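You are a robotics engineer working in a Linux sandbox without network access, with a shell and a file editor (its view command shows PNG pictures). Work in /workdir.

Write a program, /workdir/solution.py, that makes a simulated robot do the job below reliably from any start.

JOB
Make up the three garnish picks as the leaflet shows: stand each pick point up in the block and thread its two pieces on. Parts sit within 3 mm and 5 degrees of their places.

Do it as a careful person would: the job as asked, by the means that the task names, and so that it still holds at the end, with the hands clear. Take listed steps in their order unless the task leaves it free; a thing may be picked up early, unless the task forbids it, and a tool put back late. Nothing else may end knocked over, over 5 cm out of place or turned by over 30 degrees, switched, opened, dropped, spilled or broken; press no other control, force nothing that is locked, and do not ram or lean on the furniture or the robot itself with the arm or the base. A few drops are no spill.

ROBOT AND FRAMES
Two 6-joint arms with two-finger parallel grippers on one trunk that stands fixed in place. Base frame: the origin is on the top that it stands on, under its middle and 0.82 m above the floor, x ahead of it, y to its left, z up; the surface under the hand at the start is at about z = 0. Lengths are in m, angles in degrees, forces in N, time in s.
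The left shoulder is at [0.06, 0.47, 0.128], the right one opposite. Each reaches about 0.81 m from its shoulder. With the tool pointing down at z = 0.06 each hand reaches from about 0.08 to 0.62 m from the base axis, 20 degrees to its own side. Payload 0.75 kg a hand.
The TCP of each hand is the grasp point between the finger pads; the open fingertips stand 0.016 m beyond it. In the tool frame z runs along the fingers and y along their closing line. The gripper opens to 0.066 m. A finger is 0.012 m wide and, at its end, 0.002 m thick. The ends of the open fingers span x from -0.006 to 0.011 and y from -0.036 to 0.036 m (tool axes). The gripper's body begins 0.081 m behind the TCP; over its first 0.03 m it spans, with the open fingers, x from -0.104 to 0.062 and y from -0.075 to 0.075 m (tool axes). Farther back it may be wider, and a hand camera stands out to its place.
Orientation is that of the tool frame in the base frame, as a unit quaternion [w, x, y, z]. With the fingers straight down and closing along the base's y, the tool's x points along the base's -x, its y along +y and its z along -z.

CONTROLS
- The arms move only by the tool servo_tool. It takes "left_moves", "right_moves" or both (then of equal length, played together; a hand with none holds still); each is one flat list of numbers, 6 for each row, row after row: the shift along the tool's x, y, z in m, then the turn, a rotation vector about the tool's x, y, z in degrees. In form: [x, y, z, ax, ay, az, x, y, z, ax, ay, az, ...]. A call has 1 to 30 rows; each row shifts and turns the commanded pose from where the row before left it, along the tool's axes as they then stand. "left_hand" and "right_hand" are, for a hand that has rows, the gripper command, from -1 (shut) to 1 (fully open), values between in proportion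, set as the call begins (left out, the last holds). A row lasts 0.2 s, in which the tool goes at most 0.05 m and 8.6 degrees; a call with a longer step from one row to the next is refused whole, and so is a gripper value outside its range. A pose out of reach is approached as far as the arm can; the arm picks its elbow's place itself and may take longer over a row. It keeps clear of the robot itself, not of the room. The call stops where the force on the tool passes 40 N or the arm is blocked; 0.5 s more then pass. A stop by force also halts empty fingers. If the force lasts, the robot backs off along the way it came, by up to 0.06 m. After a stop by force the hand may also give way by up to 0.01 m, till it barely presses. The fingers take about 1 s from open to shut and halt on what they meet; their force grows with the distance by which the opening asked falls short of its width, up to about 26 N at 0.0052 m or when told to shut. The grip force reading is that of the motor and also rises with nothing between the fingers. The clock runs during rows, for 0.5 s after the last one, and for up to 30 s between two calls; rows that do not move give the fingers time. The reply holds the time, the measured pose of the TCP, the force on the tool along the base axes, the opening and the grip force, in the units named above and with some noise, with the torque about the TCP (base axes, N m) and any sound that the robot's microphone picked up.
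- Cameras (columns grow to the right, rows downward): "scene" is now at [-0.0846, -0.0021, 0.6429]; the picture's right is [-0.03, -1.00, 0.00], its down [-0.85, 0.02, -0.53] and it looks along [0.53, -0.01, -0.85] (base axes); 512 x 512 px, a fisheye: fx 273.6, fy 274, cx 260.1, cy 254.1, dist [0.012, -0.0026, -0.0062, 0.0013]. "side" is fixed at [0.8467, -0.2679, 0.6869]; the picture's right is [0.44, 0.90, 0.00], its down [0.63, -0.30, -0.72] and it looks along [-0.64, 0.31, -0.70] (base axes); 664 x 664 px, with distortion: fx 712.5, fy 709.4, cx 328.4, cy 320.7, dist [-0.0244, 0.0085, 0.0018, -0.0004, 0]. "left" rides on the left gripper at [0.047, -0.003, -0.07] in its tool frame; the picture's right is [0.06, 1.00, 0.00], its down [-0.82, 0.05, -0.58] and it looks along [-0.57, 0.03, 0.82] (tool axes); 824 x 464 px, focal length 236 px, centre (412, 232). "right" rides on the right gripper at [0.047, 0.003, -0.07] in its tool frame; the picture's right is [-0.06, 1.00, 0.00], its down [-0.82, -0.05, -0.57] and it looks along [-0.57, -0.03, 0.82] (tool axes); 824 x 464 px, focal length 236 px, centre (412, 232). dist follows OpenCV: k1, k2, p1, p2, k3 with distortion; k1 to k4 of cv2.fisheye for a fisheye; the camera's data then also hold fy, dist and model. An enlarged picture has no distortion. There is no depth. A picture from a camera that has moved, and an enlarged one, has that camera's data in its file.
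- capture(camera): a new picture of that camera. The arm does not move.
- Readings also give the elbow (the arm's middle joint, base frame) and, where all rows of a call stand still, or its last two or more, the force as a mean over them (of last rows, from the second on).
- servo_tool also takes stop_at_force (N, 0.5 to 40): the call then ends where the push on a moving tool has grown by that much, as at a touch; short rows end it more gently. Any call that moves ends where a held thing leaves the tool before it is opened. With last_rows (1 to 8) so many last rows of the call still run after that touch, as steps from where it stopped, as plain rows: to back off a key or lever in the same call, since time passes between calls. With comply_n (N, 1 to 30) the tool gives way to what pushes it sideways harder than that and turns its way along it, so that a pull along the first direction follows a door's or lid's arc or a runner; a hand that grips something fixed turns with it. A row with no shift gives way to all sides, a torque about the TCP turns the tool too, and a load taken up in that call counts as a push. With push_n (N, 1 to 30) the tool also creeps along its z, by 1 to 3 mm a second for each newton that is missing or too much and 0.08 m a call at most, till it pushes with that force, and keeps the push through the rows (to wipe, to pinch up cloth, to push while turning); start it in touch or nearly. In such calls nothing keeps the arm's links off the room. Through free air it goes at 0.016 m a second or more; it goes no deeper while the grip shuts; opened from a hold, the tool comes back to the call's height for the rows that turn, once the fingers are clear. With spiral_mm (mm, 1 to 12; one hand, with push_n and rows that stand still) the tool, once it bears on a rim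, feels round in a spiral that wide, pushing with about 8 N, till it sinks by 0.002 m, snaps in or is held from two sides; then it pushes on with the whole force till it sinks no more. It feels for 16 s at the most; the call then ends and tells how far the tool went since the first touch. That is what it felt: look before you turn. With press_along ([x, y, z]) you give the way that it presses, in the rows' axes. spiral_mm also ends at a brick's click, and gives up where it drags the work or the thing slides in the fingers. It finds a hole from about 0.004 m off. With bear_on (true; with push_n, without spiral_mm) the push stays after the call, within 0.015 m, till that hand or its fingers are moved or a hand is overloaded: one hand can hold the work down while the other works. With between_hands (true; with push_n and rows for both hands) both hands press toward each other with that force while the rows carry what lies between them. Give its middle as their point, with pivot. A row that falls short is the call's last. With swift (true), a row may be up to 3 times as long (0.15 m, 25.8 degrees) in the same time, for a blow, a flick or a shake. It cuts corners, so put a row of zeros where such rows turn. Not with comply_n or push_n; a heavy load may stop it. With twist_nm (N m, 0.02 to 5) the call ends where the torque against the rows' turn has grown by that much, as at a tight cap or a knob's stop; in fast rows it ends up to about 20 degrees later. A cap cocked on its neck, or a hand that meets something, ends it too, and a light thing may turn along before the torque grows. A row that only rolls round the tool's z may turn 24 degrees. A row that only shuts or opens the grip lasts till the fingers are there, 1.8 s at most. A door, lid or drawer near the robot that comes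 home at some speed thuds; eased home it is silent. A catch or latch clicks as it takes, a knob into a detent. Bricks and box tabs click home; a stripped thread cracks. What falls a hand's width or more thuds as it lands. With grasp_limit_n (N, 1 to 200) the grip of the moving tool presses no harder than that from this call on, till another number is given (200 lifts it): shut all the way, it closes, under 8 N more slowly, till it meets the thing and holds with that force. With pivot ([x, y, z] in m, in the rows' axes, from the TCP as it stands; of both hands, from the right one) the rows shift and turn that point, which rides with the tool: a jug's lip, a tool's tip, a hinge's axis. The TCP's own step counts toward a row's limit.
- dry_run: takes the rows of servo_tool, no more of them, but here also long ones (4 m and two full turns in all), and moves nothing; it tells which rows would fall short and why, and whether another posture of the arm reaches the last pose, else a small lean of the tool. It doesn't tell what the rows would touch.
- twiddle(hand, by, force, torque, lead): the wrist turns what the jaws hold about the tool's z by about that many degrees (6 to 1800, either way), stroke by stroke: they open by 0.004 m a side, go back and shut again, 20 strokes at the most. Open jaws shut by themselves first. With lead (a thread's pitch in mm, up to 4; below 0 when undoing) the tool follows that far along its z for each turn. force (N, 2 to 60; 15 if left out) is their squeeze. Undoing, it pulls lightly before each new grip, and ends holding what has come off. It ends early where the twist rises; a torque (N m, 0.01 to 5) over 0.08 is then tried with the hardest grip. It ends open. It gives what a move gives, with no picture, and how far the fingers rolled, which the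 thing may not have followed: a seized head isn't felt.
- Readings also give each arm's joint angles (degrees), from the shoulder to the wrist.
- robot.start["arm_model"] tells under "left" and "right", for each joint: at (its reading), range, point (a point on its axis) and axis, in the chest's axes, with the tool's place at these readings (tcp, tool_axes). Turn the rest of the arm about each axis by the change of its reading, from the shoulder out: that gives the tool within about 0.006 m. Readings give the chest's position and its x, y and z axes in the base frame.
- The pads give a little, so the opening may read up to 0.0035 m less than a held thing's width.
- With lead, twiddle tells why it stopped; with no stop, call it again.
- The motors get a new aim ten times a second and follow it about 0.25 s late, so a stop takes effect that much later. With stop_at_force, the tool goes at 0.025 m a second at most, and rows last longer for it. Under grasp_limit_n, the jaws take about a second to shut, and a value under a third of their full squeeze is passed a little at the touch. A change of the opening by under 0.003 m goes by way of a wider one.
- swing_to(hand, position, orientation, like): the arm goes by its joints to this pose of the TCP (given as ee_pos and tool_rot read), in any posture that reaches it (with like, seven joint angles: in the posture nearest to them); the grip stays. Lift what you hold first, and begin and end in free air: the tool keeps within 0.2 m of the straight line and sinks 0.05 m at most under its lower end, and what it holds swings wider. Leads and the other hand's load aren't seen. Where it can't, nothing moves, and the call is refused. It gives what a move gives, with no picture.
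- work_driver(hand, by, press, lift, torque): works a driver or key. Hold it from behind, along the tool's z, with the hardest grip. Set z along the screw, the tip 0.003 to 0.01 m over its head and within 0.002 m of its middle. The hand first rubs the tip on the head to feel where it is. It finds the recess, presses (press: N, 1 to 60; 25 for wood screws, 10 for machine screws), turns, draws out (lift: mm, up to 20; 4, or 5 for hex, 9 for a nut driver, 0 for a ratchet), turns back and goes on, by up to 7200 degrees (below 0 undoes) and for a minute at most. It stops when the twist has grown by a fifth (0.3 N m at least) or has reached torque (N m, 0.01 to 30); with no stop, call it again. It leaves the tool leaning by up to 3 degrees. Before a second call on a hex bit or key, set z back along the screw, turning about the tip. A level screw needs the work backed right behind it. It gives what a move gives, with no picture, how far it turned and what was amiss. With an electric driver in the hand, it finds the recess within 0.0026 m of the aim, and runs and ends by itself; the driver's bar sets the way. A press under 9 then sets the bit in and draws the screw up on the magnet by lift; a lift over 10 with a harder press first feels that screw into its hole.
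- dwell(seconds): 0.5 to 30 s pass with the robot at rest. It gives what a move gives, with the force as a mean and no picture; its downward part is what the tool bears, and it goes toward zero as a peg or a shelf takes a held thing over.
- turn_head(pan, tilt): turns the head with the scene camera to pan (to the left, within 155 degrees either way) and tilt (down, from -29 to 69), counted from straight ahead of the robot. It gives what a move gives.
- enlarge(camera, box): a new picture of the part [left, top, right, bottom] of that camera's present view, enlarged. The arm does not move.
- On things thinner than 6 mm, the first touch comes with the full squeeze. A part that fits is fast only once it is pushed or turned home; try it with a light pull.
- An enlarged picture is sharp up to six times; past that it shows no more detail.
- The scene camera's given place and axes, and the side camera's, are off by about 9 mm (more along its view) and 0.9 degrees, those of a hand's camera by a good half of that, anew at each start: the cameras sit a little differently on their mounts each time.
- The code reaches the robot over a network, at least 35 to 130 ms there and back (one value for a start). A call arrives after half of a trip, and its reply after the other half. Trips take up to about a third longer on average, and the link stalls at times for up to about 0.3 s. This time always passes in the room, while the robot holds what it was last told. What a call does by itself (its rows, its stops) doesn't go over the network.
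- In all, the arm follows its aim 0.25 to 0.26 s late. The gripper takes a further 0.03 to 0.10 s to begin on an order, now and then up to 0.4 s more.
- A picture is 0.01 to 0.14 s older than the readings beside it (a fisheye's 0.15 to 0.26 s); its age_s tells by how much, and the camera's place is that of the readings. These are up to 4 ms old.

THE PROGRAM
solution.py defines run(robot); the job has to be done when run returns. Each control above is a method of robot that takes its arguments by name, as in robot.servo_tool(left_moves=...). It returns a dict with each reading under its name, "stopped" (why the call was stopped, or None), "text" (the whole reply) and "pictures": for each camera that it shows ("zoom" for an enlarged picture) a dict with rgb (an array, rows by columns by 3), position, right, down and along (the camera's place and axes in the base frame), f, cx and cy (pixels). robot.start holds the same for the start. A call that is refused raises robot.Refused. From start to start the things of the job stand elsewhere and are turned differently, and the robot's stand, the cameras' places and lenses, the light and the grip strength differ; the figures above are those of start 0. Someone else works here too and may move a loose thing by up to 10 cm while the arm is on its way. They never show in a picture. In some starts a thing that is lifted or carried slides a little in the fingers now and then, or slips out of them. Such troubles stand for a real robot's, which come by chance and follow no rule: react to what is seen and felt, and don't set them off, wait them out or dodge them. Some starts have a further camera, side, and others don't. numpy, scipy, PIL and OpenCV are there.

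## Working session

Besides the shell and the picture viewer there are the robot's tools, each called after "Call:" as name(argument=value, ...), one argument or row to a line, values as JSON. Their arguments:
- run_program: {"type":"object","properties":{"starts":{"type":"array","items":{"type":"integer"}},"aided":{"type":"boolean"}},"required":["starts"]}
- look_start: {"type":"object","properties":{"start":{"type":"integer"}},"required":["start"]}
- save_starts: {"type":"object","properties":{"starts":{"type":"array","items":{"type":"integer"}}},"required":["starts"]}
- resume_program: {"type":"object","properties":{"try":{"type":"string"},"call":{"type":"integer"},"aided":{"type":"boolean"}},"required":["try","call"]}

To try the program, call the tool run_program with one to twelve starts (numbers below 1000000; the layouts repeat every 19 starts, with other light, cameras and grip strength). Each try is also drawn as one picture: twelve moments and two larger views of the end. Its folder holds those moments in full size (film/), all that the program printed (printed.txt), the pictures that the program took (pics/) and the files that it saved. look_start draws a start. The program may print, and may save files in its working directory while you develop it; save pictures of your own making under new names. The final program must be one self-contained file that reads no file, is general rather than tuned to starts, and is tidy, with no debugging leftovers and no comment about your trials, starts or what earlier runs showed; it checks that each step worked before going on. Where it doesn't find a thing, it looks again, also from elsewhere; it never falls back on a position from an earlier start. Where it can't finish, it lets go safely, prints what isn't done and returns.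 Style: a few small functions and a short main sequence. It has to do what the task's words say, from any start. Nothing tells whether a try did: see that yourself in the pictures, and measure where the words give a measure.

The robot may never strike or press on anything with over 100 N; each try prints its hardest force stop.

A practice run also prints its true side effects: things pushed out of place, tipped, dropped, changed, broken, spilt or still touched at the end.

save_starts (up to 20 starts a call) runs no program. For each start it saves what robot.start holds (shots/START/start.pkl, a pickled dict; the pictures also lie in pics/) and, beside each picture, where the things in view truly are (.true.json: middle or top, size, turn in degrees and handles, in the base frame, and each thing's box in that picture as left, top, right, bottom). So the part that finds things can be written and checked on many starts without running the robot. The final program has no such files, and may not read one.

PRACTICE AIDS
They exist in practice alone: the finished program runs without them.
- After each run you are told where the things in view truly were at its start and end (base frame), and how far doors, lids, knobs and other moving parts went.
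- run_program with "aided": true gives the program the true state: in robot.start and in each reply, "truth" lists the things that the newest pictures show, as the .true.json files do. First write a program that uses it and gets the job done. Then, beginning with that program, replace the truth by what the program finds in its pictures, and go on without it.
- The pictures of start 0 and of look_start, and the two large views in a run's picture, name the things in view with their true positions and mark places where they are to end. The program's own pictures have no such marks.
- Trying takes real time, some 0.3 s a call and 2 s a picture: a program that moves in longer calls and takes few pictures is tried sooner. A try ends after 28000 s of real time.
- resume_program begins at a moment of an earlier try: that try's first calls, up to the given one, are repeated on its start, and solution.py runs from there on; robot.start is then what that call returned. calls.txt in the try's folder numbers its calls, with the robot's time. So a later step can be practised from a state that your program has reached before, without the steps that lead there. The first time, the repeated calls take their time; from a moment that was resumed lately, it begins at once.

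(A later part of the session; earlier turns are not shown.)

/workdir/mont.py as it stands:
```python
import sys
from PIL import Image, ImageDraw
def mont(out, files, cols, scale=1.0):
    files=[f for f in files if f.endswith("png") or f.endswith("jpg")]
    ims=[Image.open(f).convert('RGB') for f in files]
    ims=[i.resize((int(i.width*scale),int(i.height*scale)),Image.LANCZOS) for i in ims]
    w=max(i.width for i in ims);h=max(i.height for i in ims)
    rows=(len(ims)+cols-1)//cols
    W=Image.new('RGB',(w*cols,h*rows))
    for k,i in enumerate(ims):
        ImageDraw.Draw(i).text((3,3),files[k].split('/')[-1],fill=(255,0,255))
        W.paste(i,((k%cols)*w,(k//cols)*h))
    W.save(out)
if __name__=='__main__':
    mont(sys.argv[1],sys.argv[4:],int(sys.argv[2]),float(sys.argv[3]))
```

View /workdir/v/a.png

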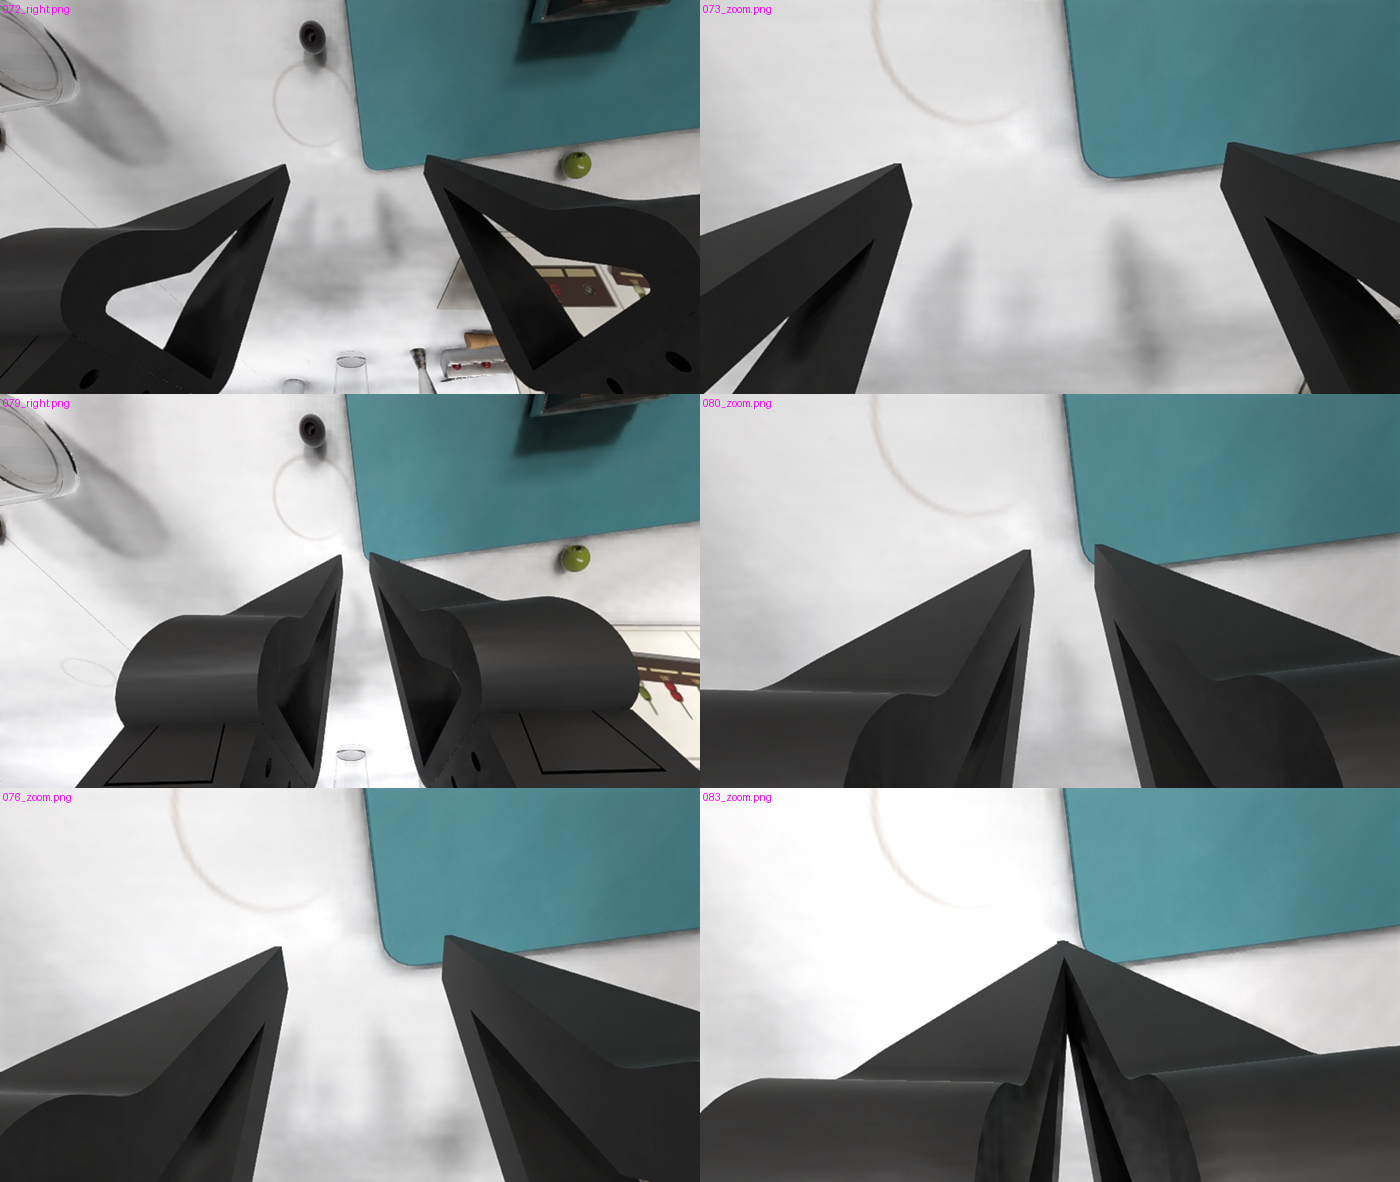

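```bash
cd /workdir; cat > fitk.py <<'E'
import pickle,numpy as np
from scipy.spatial.transform import Rotation as Rot
from scipy.optimize import least_squares
np.set_printoptions(precision=5,suppress=True,linewidth=200)
D=[]
for s in range(20):
    d=pickle.load(open(f'shots/{s}/start.pkl','rb'))
    for h in ('left','right'):
        m=d['arm_model'][h]; q=np.radians(np.delete(m['at'],2))
        D.append((-1 if h=='left' else 1,q,np.array(m['tcp'])+[0,0,.128],np.array(m['tool_axes']).T,np.array(d[h+'_ee_pos'])))
        c=d['pictures'][h]; R=np.array(m['tool_axes']).T
        if s<6: print(s,h,R.T@(c['position']-D[-1][4]),R.T@c['right'],R.T@c['along'],c['f'])
    c=d['pictures']['scene']; 
    if s<6: print(c['f'],c['fy'],c['cx'],c['cy'],c['dist'],c['rgb'].shape, m['range'])
def fk(s,q,x):
    E=lambda a,t:Rot.from_euler(a,t).as_matrix()
    R=E('z',s*q[0])@E('y',q[1]); p=np.array([x[0],-s*x[1],x[2]])+R@[x[3],0,x[4]]
    R=R@E('y',q[2]); p=p+R@[0,0,x[5]]
    R=R@E('z',s*q[3])@E('y',q[4])@E('z',s*q[5]); return p+R@[x[7],x[8],x[6]],R
r=least_squares(lambda x:np.concatenate([fk(s,q,x)[0]-p for s,q,p,R,e in D]),[.06,.47,.128,.06,.3,.3,.2,0,0])
print(r.x,np.abs(r.fun).max())
print(max(np.abs(fk(s,q,r.x)[1]-R).max() for s,q,p,R,e in D), np.std([e-p for s,q,p,R,e in D],axis=0),np.mean([e-p for s,q,p,R,e in D],axis=0))
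E
python3 fitk.py
```

```text
0 left [ 0.04793 -0.0032  -0.07004] [ 0.05863  0.99821 -0.00134] [-0.57517  0.03488  0.81735] 236.3
0 right [ 0.0465   0.00257 -0.07014] [-0.06103  0.99816 -0.00124] [-0.57492 -0.03413  0.81744] 236.3
273.6 274.0 260.1 254.1 [ 0.012  -0.0026 -0.0062  0.0013] (512, 512, 3) [[-175.0, 175.0], [-104.0, 70.0], [0.0, 0.0], [2.0, 178.0], [-175.0, 175.0], [-105.0, 126.0], [-175.0, 175.0]]
1 left [ 0.04635 -0.00242 -0.07032] [ 0.0601   0.99814 -0.00101] [-0.57508  0.03543  0.81735] 236.3
1 right [ 0.0476   0.00286 -0.07006] [-0.05934  0.99816 -0.00092] [-0.5752 -0.0335  0.8173] 236.3
273.6 274.0 260.1 254.1 [ 0.012  -0.0026 -0.0062  0.0013] (512, 512, 3) [[-175.0, 175.0], [-104.0, 70.0], [0.0, 0.0], [2.0, 178.0], [-175.0, 175.0], [-105.0, 126.0], [-175.0, 175.0]]
2 left [ 0.0467  -0.00254 -0.07009] [ 0.06005  0.99819 -0.00175] [-0.57428  0.03601  0.81792] 236.3
2 right [ 0.04786  0.00316 -0.07008] [-0.05939  0.99826 -0.00149] [-0.5746  -0.03309  0.81781] 236.3
273.6 274.0 260.1 254.1 [ 0.012  -0.0026 -0.0062  0.0013] (512, 512, 3) [[-175.0, 175.0], [-104.0, 70.0], [0.0, 0.0], [2.0, 178.0], [-175.0, 175.0], [-105.0, 126.0], [-175.0, 175.0]]
3 left [ 0.04699 -0.00381 -0.07017] [ 0.05833  0.99828 -0.00093] [-0.57477  0.03434  0.81753] 236.3
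3 right [ 0.04708  0.00321 -0.07025] [-0.06106  0.99824 -0.00095] [-0.57471 -0.03444  0.81779] 236.3
273.6 274.0 260.1 254.1 [ 0.012  -0.0026 -0.0062  0.0013] (512, 512, 3) [[-175.0, 175.0], [-104.0, 70.0], [0.0, 0.0], [2.0, 178.0], [-175.0, 175.0], [-105.0, 126.0], [-175.0, 175.0]]
4 left [ 0.04723 -0.00225 -0.07026] [0.06061 0.99816 0.00078] [-0.57404  0.03425  0.81805] 236.3
4 right [ 0.04796  0.00262 -0.06986] [-0.05903  0.99838  0.00087] [-0.57415 -0.03471  0.81801] 236.3
273.6 274.0 260.1 254.1 [ 0.012  -0.0026 -0.0062  0.0013] (512, 512, 3) [[-175.0, 175.0], [-104.0, 70.0], [0.0, 0.0], [2.0, 178.0], [-175.0, 175.0], [-105.0, 126.0], [-175.0, 175.0]]
5 left [ 0.04813 -0.00304 -0.07012] [ 0.05893  0.9983  -0.0013 ] [-0.57405  0.03493  0.8181 ] 236.3
5 right [ 0.04682  0.00254 -0.07013] [-0.06049  0.99823 -0.00141] [-0.57396 -0.03367  0.81814] 236.3
273.6 274.0 260.1 254.1 [ 0.012  -0.0026 -0.0062  0.0013] (512, 512, 3) [[-175.0, 175.0], [-104.0, 70.0], [0.0, 0.0], [2.0, 178.0], [-175.0, 175.0], [-105.0, 126.0], [-175.0, 175.0]]
[ 0.06088  0.47     0.12752  0.05954  0.29996  0.30002  0.19921  0.00081 -0.     ] 9.880643774001774e-05
0.000990586145522162 [0.00012 0.0001  0.00011] [-0.00001 -0.00005  0.00002]
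```

```bash
cd /workdir; cat > kin.py <<'E'
import numpy as np
from scipy.spatial.transform import Rotation
rad = np.radians
MIRROR = {'left': -1, 'right': 1}
UPPER, FORE, TOOL = np.array([0.05955, 0, 0.3]), 0.3, 0.1997
LOW, HIGH = rad([-172, -101, 8, -170, 10, -170]), rad([172, 67, 175, 170, 123, 170])
def unit(v): return v / np.linalg.norm(v, axis=-1, keepdims=True)
def turn(v): return Rotation.from_rotvec(v).as_matrix()
def rotvec(R): return Rotation.from_matrix(R).as_rotvec()
def frame(R=np.eye(3), p=(0, 0, 0)):
    T = np.eye(4); T[:3, :3], T[:3, 3] = R, p
    return T
def inv(T): return frame(T[:3, :3].T, -T[:3, :3].T @ T[:3, 3])
def apply(T, p): return np.asarray(p) @ T[:3, :3].T + T[:3, 3]
def rz(a): c, s = np.cos(a), np.sin(a); return np.array([[c, -s, 0], [s, c, 0], [0, 0, 1]])
def ry(a): c, s = np.cos(a), np.sin(a); return np.array([[c, 0, s], [0, 1, 0], [-s, 0, c]])
def shoulder(hand): return np.array([0.06, -0.47 * MIRROR[hand], 0.128])
def fk(hand, q):
    s = MIRROR[hand]
    R = rz(s * q[0]) @ ry(q[1]); p = shoulder(hand) + R @ UPPER
    R = R @ ry(q[2]); p = p + R[:, 2] * FORE
    R = R @ rz(s * q[3]) @ ry(q[4]) @ rz(s * q[5])
    return frame(R, p + R[:, 2] * TOOL)
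def ik(hand, T, check=True):
    s = MIRROR[hand]
    w = T[:3, 3] - TOOL * T[:3, 2] - shoulder(hand)
    d, a = np.linalg.norm(w), np.linalg.norm(UPPER)
    if d > a + FORE - 0.003: return None
    lean = np.arctan2(UPPER[0], UPPER[2])
    q0 = np.arctan2(w[1], w[0])
    q1 = np.arctan2(np.hypot(w[0], w[1]), w[2]) - np.arccos((a * a + d * d - FORE ** 2) / (2 * a * d)) - lean
    q2 = np.arccos((d * d - a * a - FORE ** 2) / (2 * a * FORE)) + lean
    W = (rz(q0) @ ry(q1 + q2)).T @ T[:3, :3]
    q = np.array([s * q0, q1, q2, s * np.arctan2(W[1, 2], W[0, 2]), np.arccos(np.clip(W[2, 2], -1, 1)), s * np.arctan2(W[2, 1], -W[2, 0])])
    return q if not check or np.all((q > LOW) & (q < HIGH)) else None
def tool(p, azimuth, tilt):
    """tool leaning so that the fingers point toward azimuth, camera beneath"""
    return frame(rz(rad(azimuth)) @ ry(rad(180 - tilt)), p)
def read_pose(r, h):
    q = r[h + '_tool_rot']; return frame(Rotation.from_quat([q[1], q[2], q[3], q[0]]).as_matrix(), r[h + '_ee_pos'])
def read_q(r, h): return rad(np.delete(r[h + '_joint angles'], 2))
class Raw:
    def __init__(s, robot, h):
        s.robot, s.h = robot, h
        s.q = rad(np.delete(robot.start['arm_model'][h]['at'], 2)) if 'arm_model' in robot.start else read_q(robot.start,h); s.log = []
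    def go(s, q, speed=1.0, **k):
        if q.shape == (4, 4): q = ik(s.h, q)
        if q is None: return None
        n = 1
        while True:
            Ts = [fk(s.h, s.q + (q - s.q) * t) for t in np.linspace(0, 1, n + 1)]
            D = [inv(a) @ b for a, b in zip(Ts, Ts[1:])]
            rows = np.array([np.r_[d[:3, 3], np.degrees(rotvec(d[:3, :3]))] for d in D])
            if np.linalg.norm(rows[:, :3], axis=1).max() < 0.04 * speed and np.linalg.norm(rows[:, 3:], axis=1).max() < 8 * speed and np.abs(q - s.q).max() / n < rad(12): break
            n += 1
        rows = np.vstack([rows, np.zeros((2, 6))])
        for i in range(0, len(rows), 30):
            r = s.robot.servo_tool(**{s.h + '_moves': rows[i:i + 30].ravel().tolist()}, **k)
            if r['stopped']: print('STOP', r['stopped'])
        s.log.append((s.q, q, {k: v for k, v in r.items() if k != 'truth'})); s.q = q
        return r
E
cat > solution.py <<'E'
import sys; sys.path.insert(0,'/workdir')
from kin import *
import pickle,time
def run(robot):
    print(time.strftime('%X'))
    rng=np.random.default_rng(1)
    blk=[t for t in robot.start['truth'] if t['name']=='pick block'][0]
    c=np.array(blk['centre'])
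    A={h:Raw(robot,h) for h in MIRROR}
    park={h:rad([0,-30,100,0,105,0]) for h in A}
    for h in A: A[h].go(park[h])
    out=[]
    for h in A:
        a=A[h]; n=0
        a.go(tool(c+[0,-MIRROR[h]*.1,.22],MIRROR[h]*60,15))
        while n<22:
            az=MIRROR[h]*rng.uniform(-10,120); tilt=rng.uniform(-10,55)
            T=tool(c+[rng.uniform(-.04,.04),rng.uniform(-.06,.06),rng.uniform(.06,.14)],az,tilt)
            if n>=14:
                T=tool(c+[rng.uniform(-.1,.1),-MIRROR[h]*rng.uniform(.1,.22),rng.uniform(.08,.14)],MIRROR[h]*rng.uniform(50,130),rng.uniform(-5,40))
            q=ik(h,T)
            if q is None: continue
            r=a.go(q); n+=1
            p=robot.capture(camera=h)['pictures'][h]
            out.append((h,a.log[-1],p))
        a.go(tool(c+[0,-MIRROR[h]*.1,.22],MIRROR[h]*60,15))
        a.go(park[h])
    pickle.dump((blk,out),open('views.pkl','wb'))
    print(time.strftime('%X'))
E
```

```text
(no output)
```

Call:
run_program(
  starts=[0,7],
  aided=true,
)

```text
start 0: the program ran to its end; ended at 141 s after 96 calls; force stops 0; side effects: none; picture: runs/004_start0/film.png
truly, at the start (base frame, m): pick block middle [0.31, 0.02, 0.028], turned -90.0 degrees; bamboo pick middle [0.287, 0.166, 0.016], turned -90.0 degrees; green olive middle [0.181, 0.0, 0.013], turned -146.0 degrees; black olive middle [0.167, -0.18, 0.012], turned 93.0 degrees; bamboo pick middle [0.287, 0.208, 0.016], turned -90.0 degrees; pitted cherry middle [0.316, -0.279, 0.01], turned 8.0 degrees; pitted cherry middle [0.153, 0.059, 0.01], turned 21.0 degrees; bamboo pick middle [0.287, 0.25, 0.016], turned -90.0 degrees; pearl onion middle [0.218, -0.187, 0.02], turned 152.0 degrees; green olive middle [0.165, 0.155, 0.009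], turned -41.0 degrees; teal garnish board middle [0.29, 0.02, 0.005], turned -90.0 degrees; garnish leaflet middle [0.65, -0.08, 0.133], turned -97.0 degrees; top tool unit drawer middle [0.18, -0.022, -0.128], slid to 0.0 (shut 0.0, open 0.475)
truly, at the end (base frame, m): pick block middle [0.31, 0.02, 0.028], turned -90.0 degrees; bamboo pick middle [0.287, 0.166, 0.016], turned -90.0 degrees; green olive middle [0.181, 0.0, 0.013], turned -146.0 degrees; black olive middle [0.167, -0.18, 0.012], turned 93.0 degrees; bamboo pick middle [0.287, 0.208, 0.016], turned -90.0 degrees; pitted cherry middle [0.316, -0.279, 0.01], turned 8.0 degrees; pitted cherry middle [0.153, 0.059, 0.01], turned 21.0 degrees; bamboo pick middle [0.287, 0.25, 0.016], turned -90.0 degrees; pearl onion middle [0.218, -0.187, 0.02], turned 152.0 degrees; green olive middle [0.165, 0.155, 0.009], turned -41.0 degrees; tumbler middle [0.245, -0.49, 0.046], turned -90.0 degrees; shot glass middle [0.235, 0.63, 0.03], turned -90.0 degrees; coaster middle [0.26, -0.61, 0.003], turned -90.0 degrees; shot glass middle [0.235, 0.71, 0.03], turned -90.0 degrees; coaster middle [0.25, -0.74, 0.003], turned -70.0 degrees; soda button middle [0.065, -0.74, 0.041], slid to -0.0 (shut 0.0, open 0.004)
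truly, parts that move: top tool unit drawer slides from 0 (shut) to 475 (open) mm: 0 at the start, 0 to 0 on the way, 0 at the end; soda button slides from 0 (shut) to 4 (open) mm: -0 at the start, -0 to -0 on the way, -0 at the end
13:29:49
13:32:46

start 7: the program ran to its end; ended at 136 s after 96 calls; force stops 0; side effects: none; picture: runs/004_start7/film.png
truly, at the start (base frame, m): pick block middle [0.31, 0.02, 0.028], turned -90.0 degrees; bamboo pick middle [0.287, 0.166, 0.016], turned -90.0 degrees; green olive middle [0.185, -0.15, 0.013], turned 9.0 degrees; black olive middle [0.221, 0.101, 0.022], turned 167.0 degrees; bamboo pick middle [0.287, 0.208, 0.016], turned -90.0 degrees; pitted cherry middle [0.166, -0.197, 0.01], turned -105.0 degrees; pitted cherry middle [0.375, -0.223, 0.02], turned -67.0 degrees; bamboo pick middle [0.287, 0.25, 0.016], turned -90.0 degrees; pearl onion middle [0.155, -0.079, 0.01], turned 30.0 degrees; green olive middle [0.199, 0.022, 0.023], turned -25.0 degrees; teal garnish board middle [0.29, 0.02, 0.005], turned -90.0 degrees; tumbler middle [0.245, -0.49, 0.046], turned -90.0 degrees; garnish leaflet middle [0.638, 0.091, 0.133], turned -82.0 degrees; top tool unit drawer middle [0.18, -0.022, -0.128], slid to 0.0 (shut 0.0, open 0.475)
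truly, at the end (base frame, m): pick block middle [0.31, 0.02, 0.028], turned -90.0 degrees; bamboo pick middle [0.287, 0.166, 0.016], turned -90.0 degrees; green olive middle [0.185, -0.15, 0.013], turned 9.0 degrees; black olive middle [0.221, 0.101, 0.022], turned 167.0 degrees; bamboo pick middle [0.287, 0.208, 0.016], turned -90.0 degrees; pitted cherry middle [0.166, -0.197, 0.01], turned -105.0 degrees; pitted cherry middle [0.375, -0.223, 0.02], turned -67.0 degrees; bamboo pick middle [0.287, 0.25, 0.016], turned -90.0 degrees; pearl onion middle [0.155, -0.079, 0.01], turned 30.0 degrees; green olive middle [0.199, 0.022, 0.023], turned -25.0 degrees; tumbler middle [0.245, -0.49, 0.046], turned -90.0 degrees; shot glass middle [0.235, 0.63, 0.03], turned -90.0 degrees; coaster middle [0.26, -0.61, 0.003], turned -90.0 degrees; shot glass middle [0.235, 0.71, 0.03], turned -90.0 degrees; coaster middle [0.25, -0.74, 0.003], turned -70.0 degrees; soda button middle [0.065, -0.74, 0.041], slid to -0.0 (shut 0.0, open 0.004)
truly, parts that move: top tool unit drawer slides from 0 (shut) to 475 (open) mm: 0 at the start, 0 to 0 on the way, 0 at the end; soda button slides from 0 (shut) to 4 (open) mm: -0 at the start, -0 to -0 on the way, -0 at the end; second tool unit drawer slides from 0 (shut) to 475 (open) mm: 0 at the start, 0 to 0 on the way, 0 at the end
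13:29:48
13:32:41
```

```bash
cd /workdir; cat > an1.py <<'E'
from kin import *
import pickle
from scipy.optimize import least_squares
np.set_printoptions(precision=2,suppress=True,linewidth=200)
allr=[]
for run in ['004_start0','004_start7']:
    blk,out=pickle.load(open(f'runs/{run}/views.pkl','rb'))
    for H in MIRROR:
        E=[];S=[];M=[]
        for h,(q0,q1,r),p in out:
            if h!=H: continue
            q=read_q(r,h); allr.append((h,q,np.array(r[h+'_ee_pos'])))
            E.append(np.degrees(q1-q)); S.append(np.degrees(q1-q0))
            C=frame(np.array([p['right'],p['down'],p['along']]).T,p['position'])
            m=inv(read_pose(r,h))@C; M.append(np.r_[m[:3,3]*1e3,np.degrees(rotvec(m[:3,:3]))])
        E=np.array(E);S=np.array(S)
        print(run,H,'mount',np.mean(M,0),np.std(M,0))
        print('   ',' | '.join('+%.2f±%.2f %.2f±%.2f'%(E[S[:,j]>2,j].mean(),E[S[:,j]>2,j].std(),E[S[:,j]<-2,j].mean(),E[S[:,j]<-2,j].std()) for j in range(6)))
res=np.array([fk(h,q)[:3,3]-p for h,q,p in allr]); print(res.mean(0)*1e3,res.std(0)*1e3)
res=np.array([fk(h,q)[:3,:3].T@(fk(h,q)[:3,3]-p) for h,q,p in allr]); print(res.mean(0)*1e3,res.std(0)*1e3)
E
python3 an1.py; P=runs/004_start0/pics; python3 mont.py v/a.png 3 0.7 $(ls $P/*_left.png | sed -n '2,10p')
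```

```text
004_start0 left mount [ 47.03  -3.58 -70.14 -28.1  -26.39  83.73] [0.41 0.21 0.23 0.09 0.08 0.04]
    +0.23±0.15 -0.34±0.14 | +0.24±0.27 -0.66±0.26 | +0.31±0.22 -0.27±0.50 | +0.30±0.25 0.25±0.36 | +-0.13±0.35 -0.11±0.20 | +0.17±0.38 -0.33±0.36
004_start0 right mount [ 47.17   2.31 -70.22 -26.89 -28.64  90.22] [0.4  0.2  0.32 0.05 0.06 0.06]
    +0.12±0.11 -0.19±0.13 | +0.45±0.28 -0.60±0.43 | +0.14±0.45 -0.52±0.45 | +0.34±0.18 0.00±0.17 | +0.08±0.31 -0.31±0.27 | +0.27±0.28 -0.39±0.11
004_start7 left mount [ 46.91  -3.25 -70.01 -28.12 -26.5   83.66] [0.35 0.22 0.23 0.05 0.07 0.05]
    +0.26±0.11 -0.10±0.14 | +0.62±0.20 -0.39±0.23 | +-0.00±0.23 -0.79±0.33 | +-0.08±0.23 -0.13±0.32 | +0.07±0.21 -0.03±0.21 | +0.45±0.27 -0.00±0.29
004_start7 right mount [ 47.01   2.47 -70.16 -26.81 -28.54  90.18] [0.27 0.24 0.22 0.07 0.06 0.05]
    +0.15±0.08 -0.30±0.16 | +0.09±0.30 -1.02±0.45 | +0.43±0.27 -0.28±0.45 | +0.53±0.27 0.07±0.11 | +-0.08±0.31 -0.35±0.26 | +0.16±0.28 -0.43±0.22
[-0.03  0.01 -0.01] [0.28 0.23 0.32]
[ 0.09 -0.   -0.04] [0.29 0.26 0.28]
```

View /workdir/v/a.png

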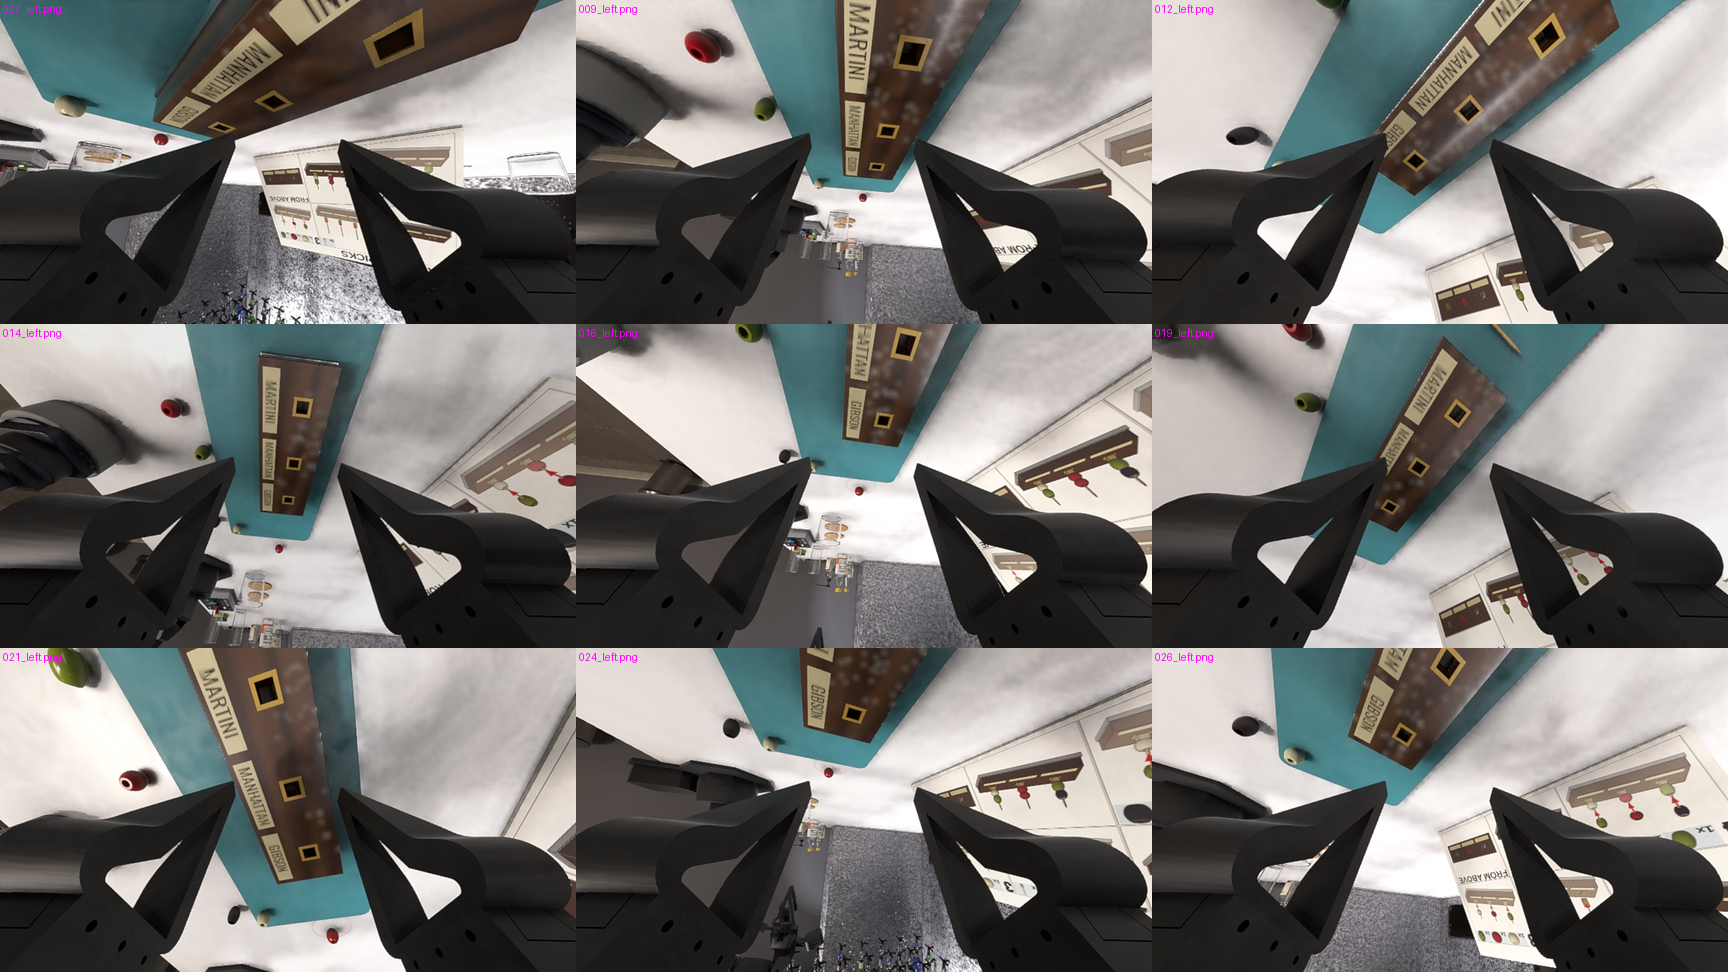

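```bash
cd /workdir; cat >> kin.py <<'E'
def cam_pose(p): 
    R=np.array([p['right'],p['down'],p['along']]).T; U,_,V=np.linalg.svd(R); return frame(U@V,p['position'])
def proj(p,X,C=None):
    c=apply(inv(cam_pose(p) if C is None else C),X); return c[...,:2]/c[...,2:]*p['f']+[p['cx'],p['cy']]
def zoom(robot,cam,uv,z,shape):
    h,w=shape[:2]; a,b=w/z/2,h/z/2
    u=np.clip(uv[0],a,w-a); v=np.clip(uv[1],b,h-b)
    return robot.enlarge(camera=cam,box=[int(u-a),int(v-b),int(u+a),int(v+b)])['pictures']['zoom']
E
cat > solution.py <<'E'
import sys; sys.path.insert(0,'/workdir')
from kin import *
import pickle,time
from PIL import Image
def run(robot):
    A={h:Raw(robot,h) for h in MIRROR}
    park=rad([0,-30,100,0,105,0])
    for h in A: A[h].go(park)
    out={}
    def keep(n,p): out[n]=p; Image.fromarray(p['rgb']).save(n+'.png')
    side=robot.start['pictures']['side']
    def look(h,n,X,z):
        p=robot.capture(camera=h)['pictures'][h]; keep(n+'_w',p)
        for i,(x,zz) in enumerate(zip(X,z)): keep(n+'_%d'%i,zoom(robot,h,proj(p,np.array(x)),zz,p['rgb'].shape))
    L,R=A['left'],A['right']
    L.go(tool([.33,.2,.2],-30,0))
    L.go(tool([.29,.18,.08],-90,0)); look('left','picks',[[.287,.208,.016],[.255,.208,.016],[.32,.208,.016]],[2.5,5,5])
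    L.go(tool([.33,.02,.13],0,-8)); look('left','block',[[.31,.02,.046]],[1.8])
    L.go(tool([.32,.05,.08],-90,0)); look('left','sock',[[.32,.09,.046]],[3.5])
    L.go(tool([.32,.075,.08],-90,20)); look('left','sock2',[[.32,.09,.046]],[4])
    L.go(tool([.32,.09,.08],-90,55)); look('left','sock3',[[.32,.09,.046]],[4])
    L.go(tool([.25,.12,.15],-120,30))
    L.go(tool([.165,.14,.045],-130,45)); look('left','ol',[[.165,.155,.009],[.153,.059,.01],[.181,0,.013]],[4,5,6])
    L.go(tool([.18,.14,.045],-45,10)); look('left','ol2',[[.165,.155,.009]],[4])
    L.go(tool([.153,.03,.05],-90,0)); look('left','ch',[[.153,.059,.01],[.181,0,.013]],[4,4])
    L.go(tool([.33,.1,.15],-60,0))
    # gripper outline
    L.go(tool([.33,.12,.1],0,0))
    R.go(tool([.33,-.2,.2],90,40))
    R.go(tool([.33,-.08,.15],90,70)); look('right','g1',[[.33,.12,.17],[.33,.12,.11]],[1.5,5])
    L.go(tool([.33,.12,.1],-90,0)); look('right','g2',[[.33,.12,.17]],[1.5])
    L.go(tool([.33,.12,.1],90,0),left_hand=-0.64); look('right','g3',[[.33,.12,.17],[.33,.12,.11]],[1.5,5])
    pickle.dump(out,open('views.pkl','wb'))
E
```

```text
(no output)
```

Call:
run_program(
  starts=[0],
  aided=true,
)

```text
start 0: the program ran to its end; ended at 64 s after 47 calls; force stops 0; side effects: none; picture: runs/005_start0/film.png
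truly, at the start (base frame, m): pick block middle [0.31, 0.02, 0.028], turned -90.0 degrees; bamboo pick middle [0.287, 0.166, 0.016], turned -90.0 degrees; green olive middle [0.181, 0.0, 0.013], turned -146.0 degrees; black olive middle [0.167, -0.18, 0.012], turned 93.0 degrees; bamboo pick middle [0.287, 0.208, 0.016], turned -90.0 degrees; pitted cherry middle [0.316, -0.279, 0.01], turned 8.0 degrees; pitted cherry middle [0.153, 0.059, 0.01], turned 21.0 degrees; bamboo pick middle [0.287, 0.25, 0.016], turned -90.0 degrees; pearl onion middle [0.218, -0.187, 0.02], turned 152.0 degrees; green olive middle [0.165, 0.155, 0.009], turned -41.0 degrees; teal garnish board middle [0.29, 0.02, 0.005], turned -90.0 degrees; garnish leaflet middle [0.65, -0.08, 0.133], turned -97.0 degrees; top tool unit drawer middle [0.18, -0.022, -0.128], slid to 0.0 (shut 0.0, open 0.475)
truly, at the end (base frame, m): pick block middle [0.311, 0.02, 0.028], turned -90.0 degrees; bamboo pick middle [0.288, 0.166, 0.016], turned -90.0 degrees; green olive middle [0.181, 0.0, 0.013], turned -146.0 degrees; black olive middle [0.167, -0.18, 0.012], turned 93.0 degrees; bamboo pick middle [0.288, 0.208, 0.016], turned -90.0 degrees; pitted cherry middle [0.316, -0.279, 0.01], turned 8.0 degrees; pitted cherry middle [0.153, 0.059, 0.01], turned 21.0 degrees; bamboo pick middle [0.288, 0.25, 0.016], turned -90.0 degrees; pearl onion middle [0.218, -0.187, 0.02], turned 152.0 degrees; green olive middle [0.165, 0.155, 0.009], turned -41.0 degrees; teal garnish board middle [0.291, 0.02, 0.005], turned -90.0 degrees; top tool unit drawer middle [0.18, -0.022, -0.128], slid to 0.0 (shut 0.0, open 0.475); garnish leaflet middle [0.65, -0.08, 0.133], turned -97.0 degrees; tumbler middle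 [0.245, -0.49, 0.046], turned -90.0 degrees
truly, parts that move: top tool unit drawer slides from 0 (shut) to 475 (open) mm: 0 at the start, 0 to 0 on the way, 0 at the end; soda button slides from 0 (shut) to 4 (open) mm: -0 at the start, -0 to -0 on the way, -0 at the end
```

```bash
cd /workdir; P=runs/005_start0; python3 mont.py v/a.png 2 1 $P/picks_[012].png $P/block_0.png $P/sock_0.png $P/sock2_0.png $P/sock3_0.png $P/sock3_w.png;  python3 mont.py v/b.png 3 0.7 $P/ol_[012].png $P/ol2_0.png $P/ch_[01].png; python3 mont.py v/c.png 2 0.9 $P/g1_[01].png $P/g2_0.png $P/g3_[01].png
```

```text
(no output)
```

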